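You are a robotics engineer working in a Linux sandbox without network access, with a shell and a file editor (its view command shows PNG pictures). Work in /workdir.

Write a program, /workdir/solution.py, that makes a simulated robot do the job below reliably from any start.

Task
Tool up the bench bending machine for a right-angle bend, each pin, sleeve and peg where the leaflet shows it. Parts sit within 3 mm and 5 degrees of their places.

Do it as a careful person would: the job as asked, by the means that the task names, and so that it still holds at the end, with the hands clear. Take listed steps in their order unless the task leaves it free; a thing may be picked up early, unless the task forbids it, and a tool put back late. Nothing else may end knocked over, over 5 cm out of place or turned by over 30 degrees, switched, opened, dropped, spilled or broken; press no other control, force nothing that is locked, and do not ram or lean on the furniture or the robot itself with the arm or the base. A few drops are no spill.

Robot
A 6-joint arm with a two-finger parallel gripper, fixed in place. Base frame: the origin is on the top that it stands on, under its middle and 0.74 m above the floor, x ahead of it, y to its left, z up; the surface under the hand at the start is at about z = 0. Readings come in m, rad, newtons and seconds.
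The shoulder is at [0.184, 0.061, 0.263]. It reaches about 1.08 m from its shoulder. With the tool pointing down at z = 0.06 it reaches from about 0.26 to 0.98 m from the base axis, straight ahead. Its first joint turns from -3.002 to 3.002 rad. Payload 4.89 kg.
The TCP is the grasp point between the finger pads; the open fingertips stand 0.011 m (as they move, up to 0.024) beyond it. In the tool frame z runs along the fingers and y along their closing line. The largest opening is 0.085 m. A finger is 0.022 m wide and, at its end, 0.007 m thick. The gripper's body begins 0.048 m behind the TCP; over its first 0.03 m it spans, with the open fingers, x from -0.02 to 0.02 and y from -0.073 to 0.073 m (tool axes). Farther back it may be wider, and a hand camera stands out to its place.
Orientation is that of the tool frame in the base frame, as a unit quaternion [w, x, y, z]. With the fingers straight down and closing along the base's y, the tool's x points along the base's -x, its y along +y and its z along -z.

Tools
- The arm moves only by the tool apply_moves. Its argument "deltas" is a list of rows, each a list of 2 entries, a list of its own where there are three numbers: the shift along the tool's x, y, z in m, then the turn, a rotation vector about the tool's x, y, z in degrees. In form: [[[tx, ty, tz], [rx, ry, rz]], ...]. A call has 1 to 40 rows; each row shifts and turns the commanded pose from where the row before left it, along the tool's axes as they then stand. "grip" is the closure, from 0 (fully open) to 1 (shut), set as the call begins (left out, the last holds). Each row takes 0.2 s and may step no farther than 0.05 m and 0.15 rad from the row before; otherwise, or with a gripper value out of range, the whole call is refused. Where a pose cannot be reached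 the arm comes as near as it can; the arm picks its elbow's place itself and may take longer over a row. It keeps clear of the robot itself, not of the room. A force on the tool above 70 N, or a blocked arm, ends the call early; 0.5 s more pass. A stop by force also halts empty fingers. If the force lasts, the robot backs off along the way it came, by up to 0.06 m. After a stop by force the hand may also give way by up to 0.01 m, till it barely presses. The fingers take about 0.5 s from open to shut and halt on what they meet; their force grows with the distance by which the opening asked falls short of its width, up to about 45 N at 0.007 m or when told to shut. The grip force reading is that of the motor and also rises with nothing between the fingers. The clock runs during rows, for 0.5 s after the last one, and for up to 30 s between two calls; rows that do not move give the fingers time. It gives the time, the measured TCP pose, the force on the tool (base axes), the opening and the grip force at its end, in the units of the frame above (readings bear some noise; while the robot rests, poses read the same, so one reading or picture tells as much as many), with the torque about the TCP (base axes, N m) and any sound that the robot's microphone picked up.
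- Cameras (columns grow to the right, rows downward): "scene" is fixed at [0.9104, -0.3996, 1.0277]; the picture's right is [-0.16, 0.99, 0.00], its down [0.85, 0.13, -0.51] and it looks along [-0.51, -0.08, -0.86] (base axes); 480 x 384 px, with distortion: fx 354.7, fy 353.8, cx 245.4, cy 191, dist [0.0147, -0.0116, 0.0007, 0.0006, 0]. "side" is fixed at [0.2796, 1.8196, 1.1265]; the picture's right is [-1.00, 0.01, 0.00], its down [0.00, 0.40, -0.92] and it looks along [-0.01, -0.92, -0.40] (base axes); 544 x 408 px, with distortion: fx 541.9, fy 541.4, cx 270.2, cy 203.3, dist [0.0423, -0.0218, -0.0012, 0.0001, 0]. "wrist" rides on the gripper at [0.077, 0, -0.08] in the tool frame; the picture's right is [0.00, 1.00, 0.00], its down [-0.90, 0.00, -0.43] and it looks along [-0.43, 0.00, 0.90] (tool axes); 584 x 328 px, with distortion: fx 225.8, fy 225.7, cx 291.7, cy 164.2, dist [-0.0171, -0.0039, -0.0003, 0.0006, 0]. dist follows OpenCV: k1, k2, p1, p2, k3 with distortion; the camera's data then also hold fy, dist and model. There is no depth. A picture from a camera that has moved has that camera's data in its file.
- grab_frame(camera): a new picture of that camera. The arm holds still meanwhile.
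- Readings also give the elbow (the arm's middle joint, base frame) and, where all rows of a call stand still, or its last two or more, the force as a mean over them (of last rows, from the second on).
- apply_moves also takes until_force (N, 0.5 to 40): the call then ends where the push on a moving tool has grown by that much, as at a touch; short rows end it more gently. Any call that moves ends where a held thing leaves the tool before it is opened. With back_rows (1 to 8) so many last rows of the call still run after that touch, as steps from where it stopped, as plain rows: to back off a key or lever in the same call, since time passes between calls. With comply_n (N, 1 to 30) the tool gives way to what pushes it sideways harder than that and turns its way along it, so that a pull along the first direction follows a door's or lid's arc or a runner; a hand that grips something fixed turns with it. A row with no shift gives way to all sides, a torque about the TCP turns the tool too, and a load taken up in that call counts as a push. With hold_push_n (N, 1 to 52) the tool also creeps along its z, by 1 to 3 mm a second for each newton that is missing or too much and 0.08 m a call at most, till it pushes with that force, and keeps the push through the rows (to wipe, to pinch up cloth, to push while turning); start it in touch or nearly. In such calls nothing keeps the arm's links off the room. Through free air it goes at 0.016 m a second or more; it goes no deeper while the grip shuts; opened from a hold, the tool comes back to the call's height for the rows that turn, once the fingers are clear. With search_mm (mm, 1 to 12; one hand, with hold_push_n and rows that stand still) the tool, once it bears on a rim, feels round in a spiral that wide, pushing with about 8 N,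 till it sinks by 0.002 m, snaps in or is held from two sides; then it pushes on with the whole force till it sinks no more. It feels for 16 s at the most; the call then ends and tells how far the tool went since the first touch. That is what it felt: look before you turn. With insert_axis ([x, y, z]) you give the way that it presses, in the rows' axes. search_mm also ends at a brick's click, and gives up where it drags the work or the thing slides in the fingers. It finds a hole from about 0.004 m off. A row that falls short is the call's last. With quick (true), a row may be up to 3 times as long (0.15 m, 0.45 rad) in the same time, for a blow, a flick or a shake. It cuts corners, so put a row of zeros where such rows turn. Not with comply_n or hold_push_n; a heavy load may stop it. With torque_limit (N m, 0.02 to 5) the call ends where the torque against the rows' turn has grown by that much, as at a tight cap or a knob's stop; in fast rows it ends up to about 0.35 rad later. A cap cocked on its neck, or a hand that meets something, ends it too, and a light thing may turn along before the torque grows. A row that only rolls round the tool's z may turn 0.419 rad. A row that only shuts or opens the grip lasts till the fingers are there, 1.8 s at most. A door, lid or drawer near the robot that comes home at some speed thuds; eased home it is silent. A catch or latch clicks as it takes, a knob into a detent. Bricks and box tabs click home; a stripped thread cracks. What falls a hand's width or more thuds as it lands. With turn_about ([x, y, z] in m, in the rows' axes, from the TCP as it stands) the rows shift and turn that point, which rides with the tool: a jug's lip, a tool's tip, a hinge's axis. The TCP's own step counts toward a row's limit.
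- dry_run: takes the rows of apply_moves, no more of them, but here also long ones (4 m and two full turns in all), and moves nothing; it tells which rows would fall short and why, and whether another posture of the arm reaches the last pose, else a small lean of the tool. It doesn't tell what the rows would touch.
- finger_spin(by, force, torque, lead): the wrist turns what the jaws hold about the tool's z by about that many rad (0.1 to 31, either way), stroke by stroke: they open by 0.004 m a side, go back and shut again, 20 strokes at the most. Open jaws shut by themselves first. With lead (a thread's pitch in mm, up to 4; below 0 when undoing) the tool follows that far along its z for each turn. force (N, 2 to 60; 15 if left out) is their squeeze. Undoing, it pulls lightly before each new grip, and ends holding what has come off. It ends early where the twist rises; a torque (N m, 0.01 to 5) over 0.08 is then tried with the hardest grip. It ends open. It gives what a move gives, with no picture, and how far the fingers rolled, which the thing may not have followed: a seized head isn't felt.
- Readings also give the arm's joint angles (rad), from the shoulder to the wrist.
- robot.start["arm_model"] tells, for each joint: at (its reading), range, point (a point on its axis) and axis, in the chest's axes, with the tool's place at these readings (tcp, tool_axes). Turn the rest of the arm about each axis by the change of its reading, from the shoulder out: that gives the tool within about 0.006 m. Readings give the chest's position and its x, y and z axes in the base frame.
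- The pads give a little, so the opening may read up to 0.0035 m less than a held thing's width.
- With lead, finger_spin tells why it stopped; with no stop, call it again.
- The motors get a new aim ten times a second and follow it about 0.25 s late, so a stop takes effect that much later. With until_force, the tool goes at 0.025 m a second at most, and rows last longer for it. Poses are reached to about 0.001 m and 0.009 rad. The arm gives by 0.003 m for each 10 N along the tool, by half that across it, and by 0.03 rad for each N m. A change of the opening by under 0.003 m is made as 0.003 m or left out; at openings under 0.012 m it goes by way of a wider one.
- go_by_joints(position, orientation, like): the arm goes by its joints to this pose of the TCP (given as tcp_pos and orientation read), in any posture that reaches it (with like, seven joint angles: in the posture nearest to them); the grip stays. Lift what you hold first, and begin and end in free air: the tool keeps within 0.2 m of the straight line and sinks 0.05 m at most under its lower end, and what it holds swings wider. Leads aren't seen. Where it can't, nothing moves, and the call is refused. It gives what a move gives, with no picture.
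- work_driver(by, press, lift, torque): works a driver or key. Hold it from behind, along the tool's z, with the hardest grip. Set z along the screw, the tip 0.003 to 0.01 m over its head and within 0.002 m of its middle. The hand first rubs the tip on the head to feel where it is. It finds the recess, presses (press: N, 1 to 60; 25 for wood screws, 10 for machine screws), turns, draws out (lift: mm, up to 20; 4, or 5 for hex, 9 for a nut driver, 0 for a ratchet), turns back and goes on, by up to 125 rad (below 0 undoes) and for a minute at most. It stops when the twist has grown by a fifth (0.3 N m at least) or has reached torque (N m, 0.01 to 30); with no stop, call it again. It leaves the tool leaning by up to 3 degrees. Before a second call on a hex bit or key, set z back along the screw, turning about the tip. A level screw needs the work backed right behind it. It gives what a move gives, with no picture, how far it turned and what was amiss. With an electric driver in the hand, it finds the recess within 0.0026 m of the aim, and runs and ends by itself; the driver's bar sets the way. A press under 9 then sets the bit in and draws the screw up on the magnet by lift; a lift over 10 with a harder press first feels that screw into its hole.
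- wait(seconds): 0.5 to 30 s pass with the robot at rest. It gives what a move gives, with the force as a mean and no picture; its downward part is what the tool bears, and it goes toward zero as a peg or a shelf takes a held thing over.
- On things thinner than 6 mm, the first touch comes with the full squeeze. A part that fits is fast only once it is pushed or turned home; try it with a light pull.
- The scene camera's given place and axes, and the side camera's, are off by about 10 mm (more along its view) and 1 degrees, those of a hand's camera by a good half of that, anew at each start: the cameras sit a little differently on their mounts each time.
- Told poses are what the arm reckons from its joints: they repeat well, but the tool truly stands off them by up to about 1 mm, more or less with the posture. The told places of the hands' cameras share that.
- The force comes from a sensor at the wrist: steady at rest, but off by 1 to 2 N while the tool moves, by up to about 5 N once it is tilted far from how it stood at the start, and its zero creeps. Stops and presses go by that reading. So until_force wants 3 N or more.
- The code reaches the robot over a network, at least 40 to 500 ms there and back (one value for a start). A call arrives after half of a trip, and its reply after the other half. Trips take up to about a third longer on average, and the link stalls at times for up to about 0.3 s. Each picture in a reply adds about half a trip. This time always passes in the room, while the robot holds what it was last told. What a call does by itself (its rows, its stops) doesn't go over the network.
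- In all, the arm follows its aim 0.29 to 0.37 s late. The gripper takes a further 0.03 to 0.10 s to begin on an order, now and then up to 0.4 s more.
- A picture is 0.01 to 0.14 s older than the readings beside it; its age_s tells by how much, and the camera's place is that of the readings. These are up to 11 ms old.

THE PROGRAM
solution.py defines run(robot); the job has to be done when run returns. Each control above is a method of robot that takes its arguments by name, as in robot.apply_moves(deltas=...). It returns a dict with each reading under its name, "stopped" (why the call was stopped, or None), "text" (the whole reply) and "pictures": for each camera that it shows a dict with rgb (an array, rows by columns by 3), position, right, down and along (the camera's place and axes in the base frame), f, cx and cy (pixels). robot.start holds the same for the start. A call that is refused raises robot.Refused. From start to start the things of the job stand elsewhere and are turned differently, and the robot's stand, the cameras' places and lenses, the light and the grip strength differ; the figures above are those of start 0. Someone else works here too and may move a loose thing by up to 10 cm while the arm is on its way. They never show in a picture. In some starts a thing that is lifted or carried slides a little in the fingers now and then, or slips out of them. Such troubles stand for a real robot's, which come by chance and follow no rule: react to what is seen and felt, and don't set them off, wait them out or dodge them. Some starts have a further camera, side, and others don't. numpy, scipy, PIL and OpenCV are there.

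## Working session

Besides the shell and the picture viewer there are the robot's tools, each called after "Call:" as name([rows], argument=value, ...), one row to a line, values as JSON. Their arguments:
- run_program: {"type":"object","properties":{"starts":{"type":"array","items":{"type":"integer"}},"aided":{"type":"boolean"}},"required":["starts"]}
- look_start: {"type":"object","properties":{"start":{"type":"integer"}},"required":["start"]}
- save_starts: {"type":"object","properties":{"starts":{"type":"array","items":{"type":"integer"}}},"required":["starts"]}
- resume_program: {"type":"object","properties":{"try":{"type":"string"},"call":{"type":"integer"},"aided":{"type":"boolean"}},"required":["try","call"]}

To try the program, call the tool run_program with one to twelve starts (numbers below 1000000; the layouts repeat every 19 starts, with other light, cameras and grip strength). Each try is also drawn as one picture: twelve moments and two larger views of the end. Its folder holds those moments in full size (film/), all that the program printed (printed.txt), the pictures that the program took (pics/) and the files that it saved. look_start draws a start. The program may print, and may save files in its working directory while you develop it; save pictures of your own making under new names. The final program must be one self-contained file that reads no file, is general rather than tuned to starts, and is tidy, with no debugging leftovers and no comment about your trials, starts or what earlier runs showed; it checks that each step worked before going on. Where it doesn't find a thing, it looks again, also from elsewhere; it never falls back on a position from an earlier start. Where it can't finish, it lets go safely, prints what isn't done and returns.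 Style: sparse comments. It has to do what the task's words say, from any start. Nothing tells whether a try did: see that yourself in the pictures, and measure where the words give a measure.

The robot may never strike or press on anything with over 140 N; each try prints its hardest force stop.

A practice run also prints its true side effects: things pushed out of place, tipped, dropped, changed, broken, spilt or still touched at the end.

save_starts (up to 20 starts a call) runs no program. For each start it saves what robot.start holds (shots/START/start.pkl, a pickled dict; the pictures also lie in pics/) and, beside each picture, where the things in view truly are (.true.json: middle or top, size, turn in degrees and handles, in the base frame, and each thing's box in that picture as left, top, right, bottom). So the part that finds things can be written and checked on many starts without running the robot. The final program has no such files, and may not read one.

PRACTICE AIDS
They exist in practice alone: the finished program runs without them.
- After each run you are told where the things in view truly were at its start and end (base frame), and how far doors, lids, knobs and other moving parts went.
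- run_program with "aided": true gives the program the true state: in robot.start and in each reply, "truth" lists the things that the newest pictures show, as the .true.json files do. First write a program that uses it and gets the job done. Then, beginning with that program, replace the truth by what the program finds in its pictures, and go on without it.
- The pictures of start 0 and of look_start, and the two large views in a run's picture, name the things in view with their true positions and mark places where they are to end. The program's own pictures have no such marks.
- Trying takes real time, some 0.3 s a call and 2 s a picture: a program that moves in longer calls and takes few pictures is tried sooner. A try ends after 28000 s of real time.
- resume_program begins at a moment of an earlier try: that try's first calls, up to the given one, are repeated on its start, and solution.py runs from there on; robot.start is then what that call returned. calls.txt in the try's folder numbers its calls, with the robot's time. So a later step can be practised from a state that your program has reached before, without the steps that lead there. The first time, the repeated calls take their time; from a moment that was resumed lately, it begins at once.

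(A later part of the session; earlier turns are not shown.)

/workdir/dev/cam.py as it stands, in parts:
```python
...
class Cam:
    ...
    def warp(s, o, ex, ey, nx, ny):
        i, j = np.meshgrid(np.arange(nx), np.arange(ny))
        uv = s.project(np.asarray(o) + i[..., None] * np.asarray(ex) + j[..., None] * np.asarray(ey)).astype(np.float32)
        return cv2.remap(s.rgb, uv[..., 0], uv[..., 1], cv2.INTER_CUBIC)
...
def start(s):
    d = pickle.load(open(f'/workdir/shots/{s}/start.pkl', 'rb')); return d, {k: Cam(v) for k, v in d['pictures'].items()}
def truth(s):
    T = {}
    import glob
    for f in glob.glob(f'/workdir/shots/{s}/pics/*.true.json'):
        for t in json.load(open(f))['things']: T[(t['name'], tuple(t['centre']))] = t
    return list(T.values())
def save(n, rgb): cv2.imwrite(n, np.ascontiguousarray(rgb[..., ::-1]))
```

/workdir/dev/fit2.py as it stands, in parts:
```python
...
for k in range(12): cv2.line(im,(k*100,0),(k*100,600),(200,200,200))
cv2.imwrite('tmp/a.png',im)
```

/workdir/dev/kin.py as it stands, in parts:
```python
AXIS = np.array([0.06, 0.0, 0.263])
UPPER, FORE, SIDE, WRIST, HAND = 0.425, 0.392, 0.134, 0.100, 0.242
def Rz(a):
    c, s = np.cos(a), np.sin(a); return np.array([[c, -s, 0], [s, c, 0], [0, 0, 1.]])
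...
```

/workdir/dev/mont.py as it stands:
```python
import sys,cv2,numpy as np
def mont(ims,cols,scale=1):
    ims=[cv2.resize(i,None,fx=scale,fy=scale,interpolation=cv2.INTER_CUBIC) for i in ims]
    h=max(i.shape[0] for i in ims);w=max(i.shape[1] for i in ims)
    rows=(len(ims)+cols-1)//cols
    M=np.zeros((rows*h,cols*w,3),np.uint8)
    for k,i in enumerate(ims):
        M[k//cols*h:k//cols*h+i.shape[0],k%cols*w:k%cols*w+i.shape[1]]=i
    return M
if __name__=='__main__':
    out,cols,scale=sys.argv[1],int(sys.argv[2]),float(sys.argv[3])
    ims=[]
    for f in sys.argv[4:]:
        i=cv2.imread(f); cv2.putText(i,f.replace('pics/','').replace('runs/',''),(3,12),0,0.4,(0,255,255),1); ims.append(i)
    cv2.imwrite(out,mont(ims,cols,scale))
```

```bash
cd /workdir; cat > dev/fit3.py <<'E'
for f in ('base','kin','col'): exec(open(f'dev/{f}.py').read())
from scipy.optimize import least_squares
data=pickle.load(open('runs/010_start3/probe.pkl','rb'))
Q=np.array([d[0] for d in data]); Q[:,0]+=0.005
for q2 in np.unique(Q[:,1].round(2)):
    print('%.1f'%q2,' '.join('%.1f:%.2f'%(q[1]+q[2],-q[0]) for q in Q if abs(q[1]-q2)<.01))
def sd(q,x):
    m=Rz(-q[0])[:2,:2]@(x[:2]-AXIS[:2])
    ue=UPPER*np.sin(q[1]); f=np.sin(q[1]+q[2])
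    def sg(u0,u1,v,r): return np.hypot(m[0]-np.clip(m[0],min(u0,u1),max(u0,u1)),m[1]-v)-r
    return np.array([sg(0,ue,.138,x[2]),sg(ue+f*x[3],ue+f*x[3],x[4],x[5]),sg(ue+f*x[6],ue+f*x[6],x[7],x[8]),sg(ue+f*x[9],ue+f*x[10],.007,x[11]),sg(ue+f*x[12],ue+f*x[12],x[13],x[14])])
x0=np.array([-.09,-.17,.09,.03,.01,.1,.34,0.,.1,0.05,.35,.08,0,.1,.1])
r=least_squares(lambda x:np.r_[[sd(q,x).min() for q in Q],(x-x0)*.01],x0,loss='cauchy',f_scale=.002,x_scale=.01); x=r.x; print(x.round(4))
for k in range(5):
    v=[round(sd(q,x).min()*1000) for q in Q if sd(q,x).argmin()==k]; print(k,sorted(v))
E
python3 dev/fit3.py
```

```text
-0.3 1.3:1.86 1.5:1.85 1.7:1.85 1.9:1.86 2.1:1.90 2.3:1.96
-0.2 1.3:1.88 1.5:1.90 1.7:1.89 1.9:1.88 2.1:1.85 2.3:1.90 2.5:2.04
-0.1 1.3:1.98 1.5:2.01 1.7:2.01 1.9:1.96 2.1:1.89 2.3:1.85 2.5:1.92
0.0 1.3:2.01 1.5:2.01 1.7:2.01 1.9:2.01 2.1:2.01 2.3:1.90 2.5:1.85 2.7:1.97
0.1 1.3:2.00 1.5:2.00 1.7:2.00 1.9:2.00 2.1:2.01 2.3:2.01 2.5:1.89 2.7:1.86
0.2 1.3:2.00 1.5:2.00 1.7:2.00 1.9:2.00 2.1:2.00 2.3:2.01 2.5:2.00 2.7:1.87 2.9:1.92
0.3 1.3:1.91 1.5:1.90 1.7:1.90 1.9:1.91 2.1:1.92 2.3:1.93 2.5:1.95 2.7:1.95 2.9:1.85
0.4 1.3:1.91 1.5:1.91 1.7:1.91 1.9:1.91 2.1:1.91 2.3:1.90 2.5:1.90 2.7:1.91 2.9:1.90 3.1:1.88
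0.5 1.3:1.94 1.5:1.95 1.7:1.94 1.9:1.95 2.1:1.94 2.3:1.94 2.5:1.93 2.7:1.92 2.9:1.91 3.1:1.86
0.6 1.3:1.98 1.5:1.98 1.7:1.98 1.9:1.98 2.1:1.98 2.3:1.98 2.5:1.98 2.7:1.98 2.9:1.97 3.1:1.92 3.3:1.86
0.7 1.3:2.02 1.5:2.02 1.7:2.03 1.9:2.03 2.1:2.03 2.3:2.03 2.5:2.04 2.7:2.05 2.9:2.06 3.1:2.02 3.3:1.86
0.8 1.3:2.12 1.5:2.12 1.7:2.12 1.9:2.12 2.1:2.13 2.3:2.14 2.5:2.15 2.7:2.17 2.9:2.19 3.1:2.20 3.3:1.92
0.9 1.5:2.62 1.7:2.62 1.9:2.62 2.1:2.62 2.3:2.62 2.5:2.62 2.7:2.62 2.9:2.62 3.1:2.62 3.3:1.71
1.0 1.5:2.62 1.7:2.62 1.9:2.62 2.1:2.62 2.3:2.62 2.5:2.62 2.7:2.62 2.9:2.62 3.1:2.62 3.3:1.96
1.1 1.7:2.62 1.9:2.62 2.1:2.62 2.3:2.62 2.5:2.62 2.7:2.62 2.9:2.62 3.1:2.62 3.3:2.11
1.2 1.7:2.62 1.9:2.62 2.1:2.62 2.3:2.62 2.5:2.62 2.7:2.62 2.9:2.62 3.1:2.62 3.3:2.62
1.3 1.9:2.62 2.1:2.62 2.3:2.62 2.5:2.62 2.7:2.62 2.9:2.62 3.1:2.62 3.3:2.62
1.4 1.9:2.62 2.1:2.62 2.3:2.62 2.5:2.62 2.7:2.62 2.9:2.62 3.1:2.62 3.3:2.62
[-0.0151 -0.1799  0.0196  0.0239  0.1788  0.1899  0.3209  0.1075  0.1289
  0.05    0.35    0.0005  0.      0.1     0.1   ]
0 [-1, 0, 0, 0, 0, 0, 0, 0, 0, 0, 0, 0, 0, 0, 0, 0, 0, 0, 0, 0, 0, 0, 0, 0, 0, 0, 0, 0, 0, 0, 0, 0, 0, 0, 0, 0, 0, 0, 0, 0, 1, 1, 1, 1, 1, 1, 1, 1, 1, 1]
1 [-12, -8, -7, -5, -4, -4, -4, -4, -4, -4, -3, -3, -3, -3, -3, -3, -3, -2, -1, -1, 0, 0, 0, 0, 0, 0, 0, 0, 0, 1, 1, 1, 2, 2, 2, 3, 3, 4, 4, 5, 5, 6, 6, 6, 7, 7, 7, 7, 7, 8, 10, 11, 12, 12]
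2 [-8, -7, -3, -3, -1, -1, -1, -1, -1, -1, -1, -1, -1, 0, 0, 0, 0, 0, 0, 0, 0, 0, 0, 0, 0, 1, 1, 1, 1, 1, 2, 2, 2, 3, 8, 28, 28, 55]
3 [0, 0, 0, 0, 0, 0, 0, 0, 0, 0, 0, 0, 0, 0, 0, 0, 0, 0, 1]
4 []
```

```bash
cd /workdir; cat > dev/fit3.py <<'E'
for f in ('base','kin','col'): exec(open(f'dev/{f}.py').read())
from scipy.optimize import least_squares
data=pickle.load(open('runs/010_start3/probe.pkl','rb'))
Q=np.array([d[0] for d in data]); Q[:,0]+=0.005
Q=Q[Q[:,1]+Q[:,2]<3.25]
def sd(x):
    mx,my=x[0]-.06,x[1]
    mu=np.cos(Q[:,0])*mx+np.sin(Q[:,0])*my; mv=-np.sin(Q[:,0])*mx+np.cos(Q[:,0])*my
    ue=UPPER*np.sin(Q[:,1]); f=np.sin(Q[:,1]+Q[:,2]); g=np.sin(Q[:,1])
    def sg(u0,u1,v,r): return np.hypot(mu-np.clip(mu,np.minimum(u0,u1),np.maximum(u0,u1)),mv-v)-r-0.03
    out=[sg(0*ue,ue,.138,x[2]),sg(ue+f*.03,ue+f*.36,.007,x[3])]
    for a,v,r in x[4:].reshape(-1,3): out.append(sg(ue+f*a,ue+f*a,v,r))
    return np.array(out)
rng=np.random.default_rng(0)
for n in (2,3,4):
    best=None
    for t in range(60):
        x0=np.r_[-.08,-.17,.06,.04,np.array([[0,.03,.09],[.35,.02,.07],[.04,0.0,.06],[.39,0.03,.06]][:n]).ravel()]
        xs=x0+rng.normal(size=len(x0))*.02
        r=least_squares(lambda x:np.r_[sd(x).min(0),(x-x0)*np.r_[.3,.3,np.full(len(x)-2,.02)]],xs,loss='soft_l1',f_scale=.002,x_scale=.01)
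        if best is None or r.cost<best.cost: best=r
    x=best.x; print(n,best.cost,x.round(4).tolist()); s=sd(x)
    for k in range(len(s)): print('  ',k,np.sort((s.min(0)[s.argmin(0)==k]*1000).round()).astype(int).tolist())
E
python3 dev/fit3.py
```

```text
2 0.00031051792482061387 [-0.0072, -0.1627, 0.0005, -0.0295, -0.0003, 0.2085, 0.1884, 0.2978, 0.1087, 0.0971]
   0 [0, 0, 0, 0, 0, 0, 0, 0, 0, 0, 0, 0, 0, 0, 0, 0, 0, 0, 0, 0, 0, 0, 0, 0, 0, 0, 0, 0, 0, 0, 1, 1, 1, 1, 1, 1, 1, 1, 1]
   1 [0, 0, 0, 0, 0, 0, 0, 0, 0, 0, 0, 0, 0, 0, 0, 0, 0, 0, 1]
   2 [-5, -5, -4, -4, -4, -4, -4, -3, -3, -3, -3, -3, -3, -3, -3, -3, -3, -2, -2, -1, -1, -1, -1, -1, 0, 0, 0, 0, 0, 0, 0, 0, 0, 0, 0, 0, 0, 0, 0, 0, 1, 1, 1, 1, 2, 2, 2, 2, 2, 2, 2, 3, 3, 3, 4, 4, 4, 5, 5, 5, 6, 6, 7, 7, 8]
   3 [-9, -8, -3, -3, -1, -1, -1, -1, -1, -1, -1, 0, 0, 0, 0, 0, 0, 0, 0, 0, 0, 0, 1, 2, 2, 3, 3, 6, 9]
3 9.381412111631375e-05 [-0.0574, -0.1698, 0.0194, 0.0126, -0.0174, 0.0783, 0.0913, 0.3286, 0.0619, 0.0966, 0.0495, 0.0583, 0.0851]
   0 [0, 0, 0, 0, 0, 0, 0, 0, 0, 0, 0, 0, 0, 0, 0, 0, 0, 0, 0, 0, 0, 0, 0, 0, 0, 0, 0, 0, 0, 0, 0, 0, 0, 0, 0, 0, 0, 0, 1, 1, 1, 1, 1, 1, 1, 1, 1, 1]
   1 [-1, -1, -1, -1, -1, -1, -1, -1, 0, 0, 0, 0, 0, 0, 0, 0, 0]
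   2 [-1, 0, 0, 0, 0, 0, 0, 0, 0, 0, 0, 0, 0, 0, 0, 0, 0, 0, 0, 0, 0, 1, 1, 1, 1]
   3 [-7, -5, -3, -2, -2, -1, -1, -1, -1, -1, -1, -1, -1, -1, 0, 0, 0, 0, 0, 0, 1, 1, 1, 1, 1, 1, 1, 1, 1, 1, 1, 1, 1, 3, 8]
   4 [-2, -2, -2, -2, -2, -1, -1, -1, -1, -1, -1, -1, -1, 0, 0, 0, 1, 1, 1, 1, 1, 1, 2, 2, 3, 3, 3]
4 6.036061161315862e-05 [-0.0709, -0.1679, 0.0279, 0.0256, -0.0171, 0.0522, 0.0781, 0.3269, 0.0293, 0.0779, 0.0528, 0.035, 0.0755, 0.4035, 0.0055, 0.0402]
   0 [0, 0, 0, 0, 0, 0, 0, 0, 0, 0, 0, 0, 0, 0, 0, 0, 0, 0, 0, 0, 0, 0, 0, 0, 0, 0, 0, 0, 0, 0, 0, 0, 0, 0, 0, 0, 0, 0, 1, 1, 1, 1, 1, 1, 1, 1, 1, 1]
   1 [0, 0, 0, 0, 0, 0, 0, 0, 0, 0, 1, 1, 1, 1, 1, 1, 1, 1, 1]
   2 [-1, 0, 0, 0, 0, 0, 0, 0, 0, 0, 0, 0, 0, 0, 0, 0, 0, 0, 0, 0, 0, 0, 1, 1, 1]
   3 [-5, -2, -1, -1, -1, -1, -1, 0, 0, 0, 0, 0, 0, 0, 0, 0, 0, 0, 0, 0, 0, 0, 1, 1, 1, 1, 1, 1, 1]
   4 [-3, -2, -2, -2, -2, -2, -2, -1, -1, -1, -1, -1, -1, -1, 0, 0, 1, 1, 1, 1, 1, 1, 2, 2, 2, 3, 4, 4]
   5 [0, 0, 0]
```

```bash
cd /workdir; mkdir -p src; cat > src/00_head.py <<'E'
"""Tool up the bench bending machine for a 90 degree bend, as its leaflet shows."""
import itertools
import re

import cv2
import numpy as np
from scipy.ndimage import map_coordinates
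from scipy.optimize import least_squares, minimize
from scipy.spatial.transform import Rotation

# The machine, in its own frame: origin under the turntable, y towards the angle labels.
TOP = 0.072
HOLE_DEPTH = 0.030
HOLES = np.array(
    [(x, y, 0.0117) for x in (-0.058, 0, 0.058) for y in (-0.058, 0, 0.058)]
    + [(x, y, 0.0117) for x in (-0.138, 0.138) for y in (0.074, 0.030, -0.014, -0.058, -0.102)]
    + [(0.114 * np.cos(a), 0.114 * np.sin(a), 0.005) for a in np.radians([45, 90, 135])])

UP = np.array([0.0, 0.0, 1.0])
DOWN = np.diag([-1.0, 1.0, -1.0])


def unit(v):
    v = np.asarray(v, float)
    return v / np.linalg.norm(v, axis=-1, keepdims=True)


def rot_x(a):
    c, s = np.cos(a), np.sin(a)
    return np.array([[1, 0, 0], [0, c, -s], [0, s, c]])


def rot_y(a):
    c, s = np.cos(a), np.sin(a)
    return np.array([[c, 0, s], [0, 1, 0], [-s, 0, c]])


def rot_z(a):
    c, s = np.cos(a), np.sin(a)
    return np.array([[c, -s, 0], [s, c, 0], [0, 0, 1]])


def turn(rotvec):
    return cv2.Rodrigues(np.asarray(rotvec, float))[0]


def turn_between(a, b):
    return Rotation.from_matrix(a.T @ b).as_rotvec()


def tool_axes(yaw, lean=0.0):
    """Fingers down, closing level; a positive lean raises the camera's side."""
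    return rot_z(yaw) @ DOWN @ rot_y(-lean)


class Frame:
    """A place and heading on the bench."""

    def __init__(self, x, y, yaw):
        self.origin, self.yaw, self.axes = np.array([x, y, 0.0]), yaw, rot_z(yaw)

    def world(self, points):
        return np.asarray(points, float) @ self.axes.T + self.origin

    def local(self, points):
        return (np.asarray(points, float) - self.origin) @ self.axes


E
cat > dev/findm.py <<'E'
import sys; sys.path.insert(0,'dev')
from cam import *
from mont import mont
exec(open('src/00_head.py').read())
def machine_template(px):
    x,y=np.meshgrid(np.arange(-0.16,0.1601,0.001),np.arange(-0.13,0.1301,0.001))
    im=np.zeros(x.shape+(3,),np.float32); im[:]=(205,160,90)
    im[abs(x)>0.117]=(125,110,98); r=np.hypot(x,y); im[r<0.1]=(165,145,122); im[abs(r-0.1005)<0.001]=(30,25,20)
    for hx,hy,hr in HOLES: im[np.hypot(x-hx,y-hy)<hr]=(35,33,32)
    for lx,ly in ((-0.098,0.102),(0.024,0.119),(0.098,0.102)): im[(abs(x-lx)<0.014)&(abs(y-ly)<0.007)]=(215,210,205)
    return cv2.resize(im,(int(round(.32/px)),int(round(.26/px))),interpolation=cv2.INTER_AREA)
def feats(im):
    im=im.astype(np.float32)+8
    warm=(im[...,0]-im[...,2])/im.sum(2); l=np.log(im.sum(2))
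    return cv2.GaussianBlur(warm,(0,0),0.7), cv2.GaussianBlur(l,(0,0),0.7)-cv2.GaussianBlur(l,(0,0),3.5)
def find(c,px=0.004):
    n=int(2.2/px); T=feats(machine_template(px)); F=feats(c.warp([-1.0,-1.1,TOP],[px,0,0],[0,px,0],n,n))
    m=cv2.blur(F[0],(60,60)); 
    best=[]
    for yaw in np.radians(np.arange(0,360,3)):
        A=cv2.getRotationMatrix2D((n/2,n/2),np.degrees(yaw),1)
        s=sum(cv2.matchTemplate(cv2.warpAffine(f,A,(n,n))+np.random.default_rng(0).normal(size=(n,n)).astype(np.float32)*.002,t,cv2.TM_CCOEFF_NORMED) for f,t in zip(F,T))/2
        _,v,_,l=cv2.minMaxLoc(s); p=cv2.invertAffineTransform(A)@[l[0]+(T[0].shape[1]-1)/2,l[1]+(T[0].shape[0]-1)/2,1]
        best.append((v,p[0]*px-1.0,p[1]*px-1.1,yaw))
    b=max(best); opp=max(x[0] for x in best if np.cos(x[3]-b[3])<0.5)
    return b,opp
if __name__=='__main__':
    out={}
    for s in range(38):
        d,cs=start(s); r={k:find(c) for k,c in cs.items() if k!='wrist'}
        print(s,' | '.join('%s %.2f (opp %.2f) %.3f %.3f %.0f'%(k,b[0],o,b[1],b[2],np.degrees(b[3])) for k,(b,o) in r.items()),flush=True)
        b=max(v[0] for v in r.values())
        if s%19 not in out or b[0]>out[s%19][0]: out[s%19]=b
    pickle.dump(out,open('tmp/mach.pkl','wb'))
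E
time python3 dev/findm.py
```

```text
0 scene 0.66 (opp 0.42) 0.267 -0.413 141 | side 0.37 (opp 0.30) 0.265 -0.422 141
1 scene 0.81 (opp 0.59) 0.112 -0.605 132 | side 0.77 (opp 0.56) 0.137 -0.609 132
2 scene 0.81 (opp 0.64) 0.287 -0.519 150 | side 0.34 (opp 0.33) 0.118 0.030 72
3 scene 0.84 (opp 0.61) 0.166 -0.553 135 | side 0.72 (opp 0.52) 0.204 -0.534 132
4 scene 0.47 (opp 0.33) 0.186 -0.499 135 | side 0.88 (opp 0.62) 0.198 -0.522 135
5 scene 0.83 (opp 0.59) 0.159 -0.543 126 | side 0.87 (opp 0.61) 0.152 -0.534 126
6 scene 0.66 (opp 0.58) 0.135 -0.547 132 | side 0.48 (opp 0.38) 0.103 -0.517 132
7 scene 0.58 (opp 0.45) 0.034 -0.560 123 | side 0.80 (opp 0.60) 0.082 -0.609 126
8 scene 0.82 (opp 0.57) 0.259 -0.523 147 | side 0.47 (opp 0.47) 0.255 -0.504 57
9 scene 0.85 (opp 0.60) 0.191 -0.532 141 | side 0.47 (opp 0.31) 0.207 -0.519 141
10 scene 0.88 (opp 0.63) 0.476 -0.117 186 | side 0.38 (opp 0.29) 0.499 -0.103 189
11 scene 0.79 (opp 0.55) 0.262 -0.502 141 | side 0.72 (opp 0.59) 0.239 -0.493 141
12 scene 0.57 (opp 0.53) 0.333 0.329 258 | side 0.31 (opp 0.30) 0.037 -0.628 99
13 scene 0.78 (opp 0.54) 0.185 -0.556 129 | side 0.45 (opp 0.37) 0.177 -0.527 129
14 scene 0.83 (opp 0.59) 0.177 -0.456 144 | side 0.41 (opp 0.35) 0.200 -0.478 144
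15 scene 0.85 (opp 0.61) 0.298 -0.465 144 | side 0.72 (opp 0.59) 0.337 -0.459 144
16 scene 0.74 (opp 0.52) 0.245 -0.390 147 | side 0.33 (opp 0.32) 0.534 0.083 81
17 scene 0.51 (opp 0.33) 0.211 -0.527 141 | side 0.79 (opp 0.58) 0.192 -0.535 138
18 scene 0.82 (opp 0.61) 0.203 -0.544 135 | side 0.87 (opp 0.63) 0.195 -0.553 135
19 scene 0.44 (opp 0.33) 0.254 -0.398 141 | side 0.73 (opp 0.51) 0.252 -0.375 141
20 scene 0.81 (opp 0.58) 0.134 -0.618 132 | side 0.35 (opp 0.34) 0.890 -0.389 72
21 scene 0.66 (opp 0.56) 0.310 -0.528 150 | side 0.71 (opp 0.49) 0.339 -0.494 150
22 scene 0.92 (opp 0.66) 0.178 -0.547 135 | side 0.45 (opp 0.45) 0.164 -0.525 45
23 scene 0.79 (opp 0.57) 0.206 -0.500 132 | side 0.53 (opp 0.43) 0.200 -0.536 135
24 scene 0.79 (opp 0.56) 0.169 -0.516 126 | side 0.42 (opp 0.32) 0.135 -0.511 126
25 scene 0.81 (opp 0.60) 0.112 -0.498 132 | side 0.66 (opp 0.54) 0.115 -0.501 132
26 scene 0.82 (opp 0.60) 0.056 -0.627 126 | side 0.71 (opp 0.62) 0.084 -0.617 126
27 scene 0.56 (opp 0.52) 0.272 -0.517 147 | side 0.50 (opp 0.46) 0.288 -0.523 147
28 scene 0.69 (opp 0.49) 0.156 -0.544 141 | side 0.53 (opp 0.43) 0.175 -0.514 141
29 scene 0.55 (opp 0.52) 0.465 -0.123 186 | side 0.39 (opp 0.35) 0.525 -0.115 189
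30 scene 0.84 (opp 0.62) 0.222 -0.520 141 | side 0.37 (opp 0.34) 0.257 -0.534 141
31 scene 0.70 (opp 0.50) 0.335 0.358 261 | side 0.62 (opp 0.54) 0.316 0.341 258
32 scene 0.60 (opp 0.46) 0.189 -0.551 126 | side 0.40 (opp 0.33) 0.167 -0.540 129
33 scene 0.48 (opp 0.33) 0.184 -0.446 144 | side 0.42 (opp 0.41) 0.196 -0.473 54
34 scene 0.79 (opp 0.57) 0.331 -0.455 144 | side 0.30 (opp 0.30) -0.471 0.232 333
35 scene 0.85 (opp 0.61) 0.226 -0.411 147 | side 0.52 (opp 0.39) 0.242 -0.431 147
36 scene 0.52 (opp 0.36) 0.190 -0.515 141 | side 0.80 (opp 0.63) 0.190 -0.541 141
37 scene 0.87 (opp 0.62) 0.189 -0.530 135 | side 0.44 (opp 0.43) 0.183 -0.528 45
real	2m53.473s
user	3m3.348s
sys	0m5.399s
```

```bash
cd /workdir; python3 - <<'E'
import sys; sys.path.insert(0,'dev')
from cam import *
from mont import mont
exec(open('src/00_head.py').read())
M=pickle.load(open('tmp/mach.pkl','rb'))
ims=[]; allp={}
px=0.005
for s in range(19):
    F=Frame(*M[s][1:])
    best=None
    for ss in (s,s+19):
        d,cs=start(ss)
        for k in ('scene','side'):
            c=cs[k]; im=c.warp(F.world([-1.0,0.7,0]),F.axes[:,0]*px,-F.axes[:,1]*px,380,260).copy()
            g=(im[...,1].astype(int)>im[...,0].astype(int)+10).sum()
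            if best is None or g>best[0]: best=(g,im)
    im=best[1]
    uv=lambda p:(int((F.local(p)[0]+1)/px),int((0.7-F.local(p)[1])/px))
    for t in truth(s)+truth(s+19):
        cv2.circle(im,uv(t['centre']),2,(255,0,255),1); allp.setdefault(t['name'],set()).add(tuple(F.local(t['centre'])[:2].round(2))+((round((t['yaw']-np.degrees(F.yaw)+180)%360-180),) if t['name']=='leaflet' else ()))
    cv2.drawMarker(im,uv([.06,0,0]),(255,255,0)); cv2.line(im,uv(F.world([-1,.3,0])),uv(F.world([1,.3,0])),(0,255,255))
    cv2.putText(im,str(s),(3,20),0,0.7,(255,255,0),2); ims.append(im)
save('tmp/a.png',mont(ims,5))
for k,v in allp.items():
    v=np.array(list(v)); print(k,v.min(0),v.max(0))
E
```

```text
hardened pin [-0.46 -0.33] [-0.09  0.1 ]
large former [-0.04 -0.29] [0.39 0.09]
bright roller [-0.08 -0.28] [0.39 0.11]
stop sleeve [ 0.2  -0.07] [0.38 0.12]
angle peg [-0.3 -0.2] [-0.14  0.09]
pin holder [-0.37 -0.07] [-0.25  0.04]
leaflet [ 0.3   0.22 -6.  ] [0.43 0.28 8.  ]
```

View /workdir/tmp/a.png

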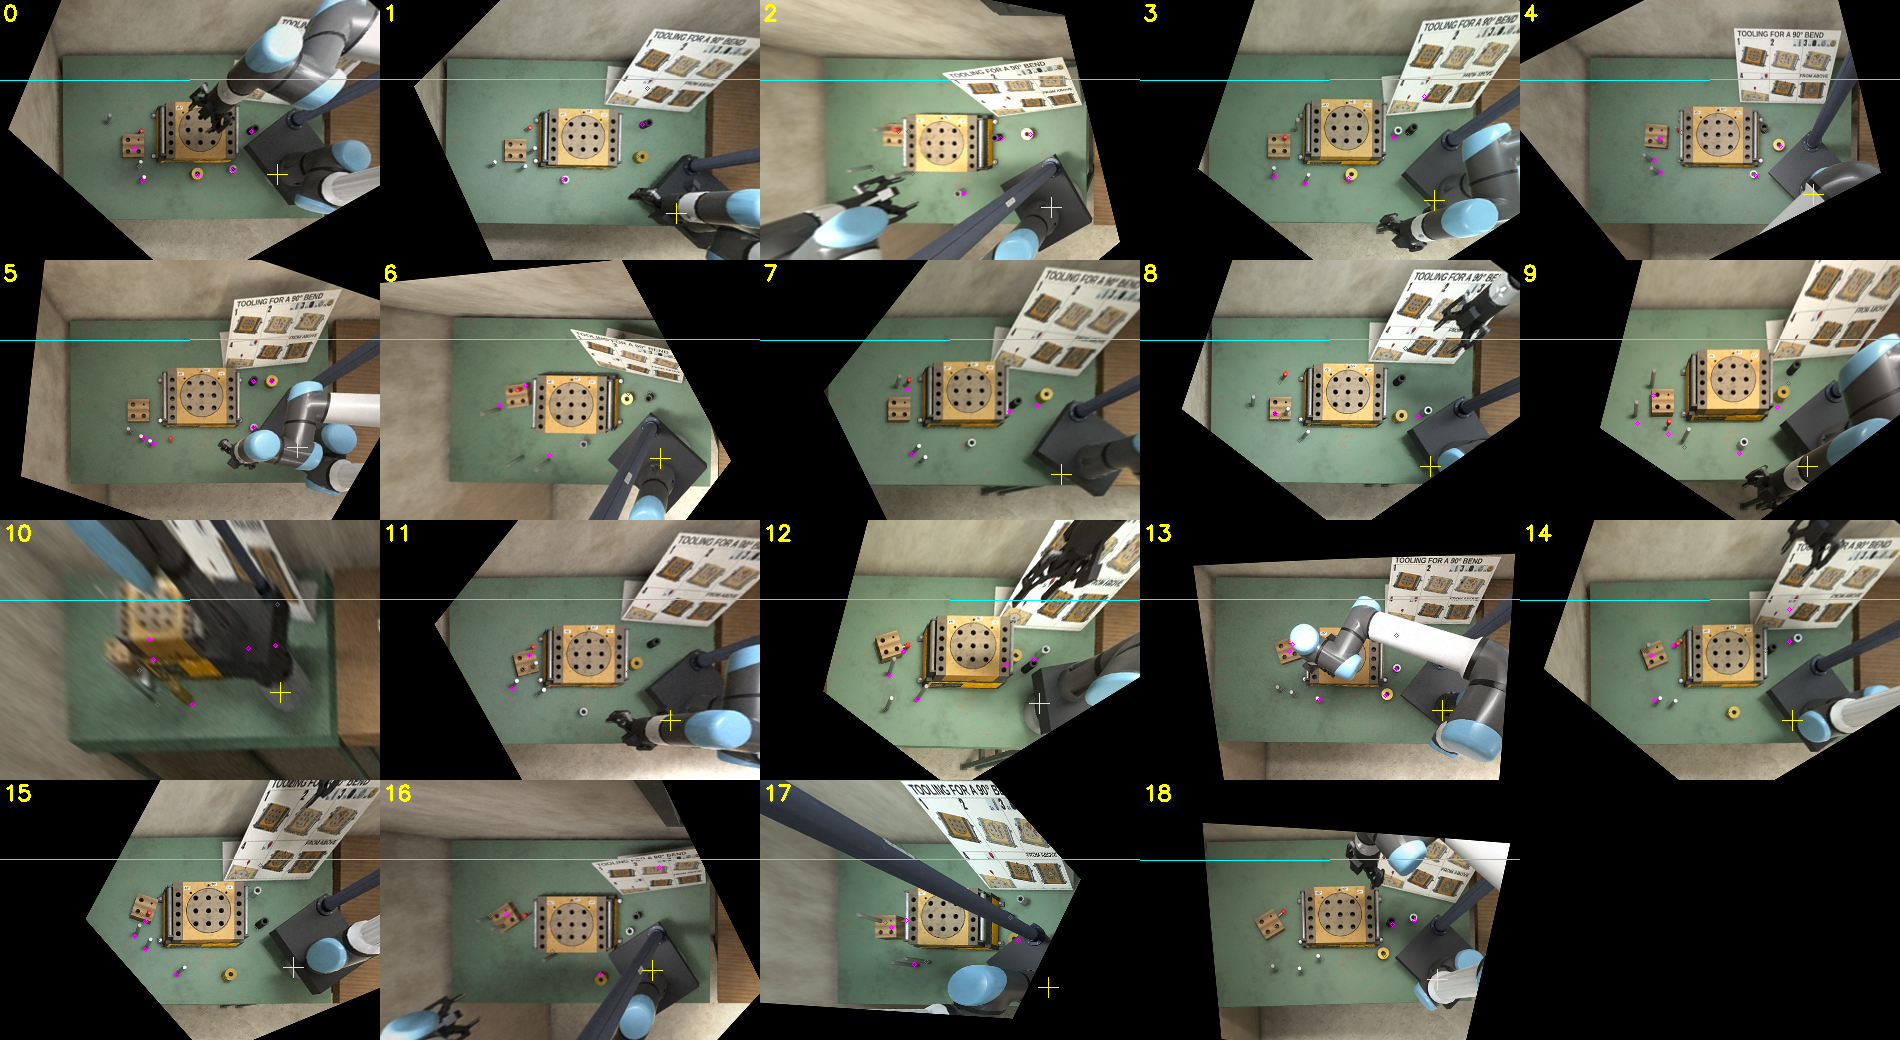

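```bash
cd /workdir && ls -la . src dev tmp runs | head -150 && cat src/00_head.py && cat dev/kin.py dev/col.py
```

```text
.:
total 44
drwxr-xr-x  9 agent agent 4096 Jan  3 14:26 .
drwxr-xr-x 22 root  root  4096 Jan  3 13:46 ..
drwxr-xr-x  2 agent agent 4096 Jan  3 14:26 dev
drwxr-xr-x  2 agent agent 4096 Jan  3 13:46 pics
drwxr-xr-x 12 agent agent 4096 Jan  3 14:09 runs
drwxr-xr-x 40 agent agent 4096 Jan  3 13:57 shots
-rw-r--r--  1 agent agent 7725 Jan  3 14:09 solution.py
drwxr-xr-x  2 agent agent 4096 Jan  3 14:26 src
drwxr-xr-x  3 agent agent 4096 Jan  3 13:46 start0
drwxr-xr-x  2 agent agent 4096 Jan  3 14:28 tmp

dev:
total 76
drwxr-xr-x 2 agent agent 4096 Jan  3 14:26 .
drwxr-xr-x 9 agent agent 4096 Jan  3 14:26 ..
-rw-r--r-- 1 agent agent 2047 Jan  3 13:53 base.py
-rw-r--r-- 1 agent agent 2141 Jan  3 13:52 cam.py
-rw-r--r-- 1 agent agent 2577 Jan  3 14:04 col.py
-rw-r--r-- 1 agent agent 2015 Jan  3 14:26 findm.py
-rw-r--r-- 1 agent agent 1434 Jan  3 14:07 fit.py
-rw-r--r-- 1 agent agent 3045 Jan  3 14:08 fit2.py
-rw-r--r-- 1 agent agent 1296 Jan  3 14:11 fit3.py
-rw-r--r-- 1 agent agent 3457 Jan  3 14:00 geo.py
-rw-r--r-- 1 agent agent 1702 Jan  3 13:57 kin.py
-rw-r--r-- 1 agent agent 2520 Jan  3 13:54 leafs.py
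-rw-r--r-- 1 agent agent  700 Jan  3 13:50 mont.py
-rw-r--r-- 1 agent agent 1068 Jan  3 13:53 x1.py
-rw-r--r-- 1 agent agent 1380 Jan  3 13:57 x2.py
-rw-r--r-- 1 agent agent 1051 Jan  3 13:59 x3.py
-rw-r--r-- 1 agent agent 2476 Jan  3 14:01 x4.py
-rw-r--r-- 1 agent agent 1760 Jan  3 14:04 x5.py
-rw-r--r-- 1 agent agent 1399 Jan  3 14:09 x6.py

runs:
total 48
drwxr-xr-x 12 agent agent 4096 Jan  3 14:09 .
drwxr-xr-x  9 agent agent 4096 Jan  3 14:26 ..
drwxr-xr-x  3 agent agent 4096 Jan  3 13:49 002_start1
drwxr-xr-x  4 agent agent 4096 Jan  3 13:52 003_start1
drwxr-xr-x  4 agent agent 4096 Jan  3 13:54 004_start12
drwxr-xr-x  4 agent agent 4096 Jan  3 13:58 006_start1
drwxr-xr-x  4 agent agent 4096 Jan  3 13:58 006_start5
drwxr-xr-x  4 agent agent 4096 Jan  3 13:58 006_start6
drwxr-xr-x  4 agent agent 4096 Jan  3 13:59 007_start3
drwxr-xr-x  4 agent agent 4096 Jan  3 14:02 008_start3
drwxr-xr-x  4 agent agent 4096 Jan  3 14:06 009_start3
drwxr-xr-x  4 agent agent 4096 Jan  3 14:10 010_start3

src:
total 12
drwxr-xr-x 2 agent agent 4096 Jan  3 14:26 .
drwxr-xr-x 9 agent agent 4096 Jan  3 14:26 ..
-rw-r--r-- 1 agent agent 1849 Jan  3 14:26 00_head.py

tmp:
total 4340
drwxr-xr-x 2 agent agent    4096 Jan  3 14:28 .
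drwxr-xr-x 9 agent agent    4096 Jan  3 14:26 ..
-rw-r--r-- 1 agent agent 2399673 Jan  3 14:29 a.png
-rw-r--r-- 1 agent agent 1314906 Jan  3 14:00 b.png
-rw-r--r-- 1 agent agent  710163 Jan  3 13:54 leafref.png
-rw-r--r-- 1 agent agent    1451 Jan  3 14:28 mach.pkl
"""Tool up the bench bending machine for a 90 degree bend, as its leaflet shows."""
import itertools
import re

import cv2
import numpy as np
from scipy.ndimage import map_coordinates
from scipy.optimize import least_squares, minimize
from scipy.spatial.transform import Rotation

# The machine, in its own frame: origin under the turntable, y towards the angle labels.
TOP = 0.072
HOLE_DEPTH = 0.030
HOLES = np.array(
    [(x, y, 0.0117) for x in (-0.058, 0, 0.058) for y in (-0.058, 0, 0.058)]
    + [(x, y, 0.0117) for x in (-0.138, 0.138) for y in (0.074, 0.030, -0.014, -0.058, -0.102)]
    + [(0.114 * np.cos(a), 0.114 * np.sin(a), 0.005) for a in np.radians([45, 90, 135])])

UP = np.array([0.0, 0.0, 1.0])
DOWN = np.diag([-1.0, 1.0, -1.0])


def unit(v):
    v = np.asarray(v, float)
    return v / np.linalg.norm(v, axis=-1, keepdims=True)


def rot_x(a):
    c, s = np.cos(a), np.sin(a)
    return np.array([[1, 0, 0], [0, c, -s], [0, s, c]])


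def rot_y(a):
    c, s = np.cos(a), np.sin(a)
    return np.array([[c, 0, s], [0, 1, 0], [-s, 0, c]])


def rot_z(a):
    c, s = np.cos(a), np.sin(a)
    return np.array([[c, -s, 0], [s, c, 0], [0, 0, 1]])


def turn(rotvec):
    return cv2.Rodrigues(np.asarray(rotvec, float))[0]


def turn_between(a, b):
    return Rotation.from_matrix(a.T @ b).as_rotvec()


def tool_axes(yaw, lean=0.0):
    """Fingers down, closing level; a positive lean raises the camera's side."""
    return rot_z(yaw) @ DOWN @ rot_y(-lean)


class Frame:
    """A place and heading on the bench."""

    def __init__(self, x, y, yaw):
        self.origin, self.yaw, self.axes = np.array([x, y, 0.0]), yaw, rot_z(yaw)

    def world(self, points):
        return np.asarray(points, float) @ self.axes.T + self.origin

    def local(self, points):
        return (np.asarray(points, float) - self.origin) @ self.axes


AXIS = np.array([0.06, 0.0, 0.263])
UPPER, FORE, SIDE, WRIST, HAND = 0.425, 0.392, 0.134, 0.100, 0.242
def Rz(a):
    c, s = np.cos(a), np.sin(a); return np.array([[c, -s, 0], [s, c, 0], [0, 0, 1.]])
def Ry(a):
    c, s = np.cos(a), np.sin(a); return np.array([[c, 0, s], [0, 1, 0], [-s, 0, c]])
def Rx(a):
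    c, s = np.cos(a), np.sin(a); return np.array([[1, 0, 0], [0, c, -s], [0, s, c]])
DOWN = np.diag([-1., 1, -1])
def fk(q):
    A = Rz(q[0]); phi = q[1] + q[2] - q[3]
    e = np.array([UPPER * np.sin(q[1]), 0, UPPER * np.cos(q[1])])
    w1 = e + FORE * np.array([np.sin(q[1] + q[2]), 0, np.cos(q[1] + q[2])])
    w = w1 + np.array([WRIST * np.cos(phi), SIDE, -WRIST * np.sin(phi)])
    R = A @ Ry(phi) @ Rx(np.pi / 2 - q[4]) @ Rz(-q[5]) @ DOWN
    return AXIS + A @ w + HAND * R[:, 2], R
def ik(p, R, flip=False):
    w = p - HAND * R[:, 2] - AXIS
    r = np.hypot(w[0], w[1])
    if r < SIDE + 0.01: return None
    q1 = np.arctan2(w[1], w[0]) - np.arcsin(SIDE / r)
    M = Rz(-q1) @ R @ DOWN
    z = M[:, 2]
    b = np.arcsin(np.clip(-z[1], -1, 1)); phi = np.arctan2(z[0], z[2])
    if flip: b = np.pi - b; phi += np.pi
    N = Rx(-b) @ Ry(-phi) @ M
    q6 = -np.arctan2(N[1, 0], N[0, 0])
    u = np.sqrt(r * r - SIDE ** 2) - WRIST * np.cos(phi); h = w[2] + WRIST * np.sin(phi)
    c = (u * u + h * h - UPPER ** 2 - FORE ** 2) / (2 * UPPER * FORE)
    if abs(c) > 1: return None
    q3 = np.arccos(c)
    q2 = np.arctan2(u, h) - np.arctan2(FORE * np.sin(q3), UPPER + FORE * c)
    q4 = (q2 + q3 - phi + 1.34) % (2 * np.pi) - 1.34
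    return np.array([q1, q2, q3, q4, (np.pi / 2 - b + np.pi) % (2 * np.pi) - np.pi, q6])
def q6of(o):
    return np.delete(np.array(o['joint angles'], float), 2)
def reach_of(w):
    return 0.0105 + 0.0571 * (np.sqrt(1 - ((w / 2 - 0.005) / 0.0571) ** 2) - 0.754)
def hand_balls(w):
    e, h = reach_of(w), w / 2
    side = [(x, h + .004, e - .004, .004) for x in (-.007, 0, .007)] + [(x, h + .005, e - .012, .005) for x in (-.006, .006)]
    for y, z, r in [(h + .007, e - .022, .007), (h + .008, e - .033, .008), (h + .017, e - .052, .014),
                    (h / 2 + .038, e / 2 - .068, .015), (.057, -.085, .016), (h / 2 + .008, -.058, .014)]:
        side += [(-.005, y, z, r), (.005, y, z, r)]
    side += [(0, .02, -.075, .026), (-.042, .008, -.092, .018), (-.042, .008, -.113, .018)]
    mid = [(0, 0, z, .041) for z in np.arange(-.11, -.27, -.03)] + [(.085, 0, -.1, .028), (.055, 0, -.115, .016)]
    return np.array(side + [(x, -y, z, r) for x, y, z, r in side] + mid)
def chain(a, b, n, r):
    return np.c_[np.linspace(a, b, n), np.full(n, r)]
def arm_balls(q):
    phi = q[1] + q[2] - q[3]; v = np.array([0, 1., 0])
    e = UPPER * np.array([np.sin(q[1]), 0, np.cos(q[1])])
    w = e + FORE * np.array([np.sin(q[1] + q[2]), 0, np.cos(q[1] + q[2])])
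    d = np.array([np.cos(phi), 0, -np.sin(phi)])
    B = np.vstack([chain(v * .138, e * .94 + v * .138, 10, .05), chain(e + v * .027, e + v * .147, 4, .055),
                   chain(e + v * .007, w + v * .007, 20, .038), chain(w - v * .013, w + v * .127, 6, .04),
                   chain(w + v * SIDE - d * .01, w + v * SIDE + d * .11, 5, .04)])
    B[:, :3] = B[:, :3] @ Rz(q[0]).T + AXIS
    return B
def balls(q, w):
    p, R = fk(q); H = hand_balls(w); H[:, :3] = H[:, :3] @ R.T + p
    return np.vstack([arm_balls(q), H])
def box(P, c, h):
    d = np.abs(P - c) - h
    return np.linalg.norm(np.maximum(d, 0), axis=-1) + np.minimum(d.max(-1), 0)
def seg(P, a, b):
    t = np.clip((P - a) @ (b - a) / ((b - a) @ (b - a)), 0, 1)
    return np.linalg.norm(P - a - t[..., None] * (b - a), axis=-1)
def selfd(q, w, m=(-0.09, -0.16, 0.04), pl=(-0.12, 0.14, -0.2, 0.12, 0.1)):
    B = balls(q, w); P, r = B[:, :3], B[:, 3]
    mast = np.hypot(P[:, 0] - m[0], P[:, 1] - m[1]) - m[2] - r
    plate = box(P, np.array([(pl[0] + pl[1]) / 2, (pl[2] + pl[3]) / 2, pl[4] / 2]), np.array([(pl[1] - pl[0]) / 2, (pl[3] - pl[2]) / 2, pl[4] / 2])) - r
    base = seg(P, AXIS - [0, 0, .16], AXIS + [0, 0, .02]) - .06 - r; base[:14] = 1
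    v = Rz(q[0])[:, 1]
    sh = seg(P, AXIS + v * .038, AXIS + v * .158) - .06 - r; sh[:24] = 1
    up = seg(P, P[0], P[9]) - .05 - r; up[:34] = 1
    fo = seg(P, P[14], P[33]) - .038 - r; fo[:45] = 1
    return np.array([mast, plate, base, sh, up, fo])
```

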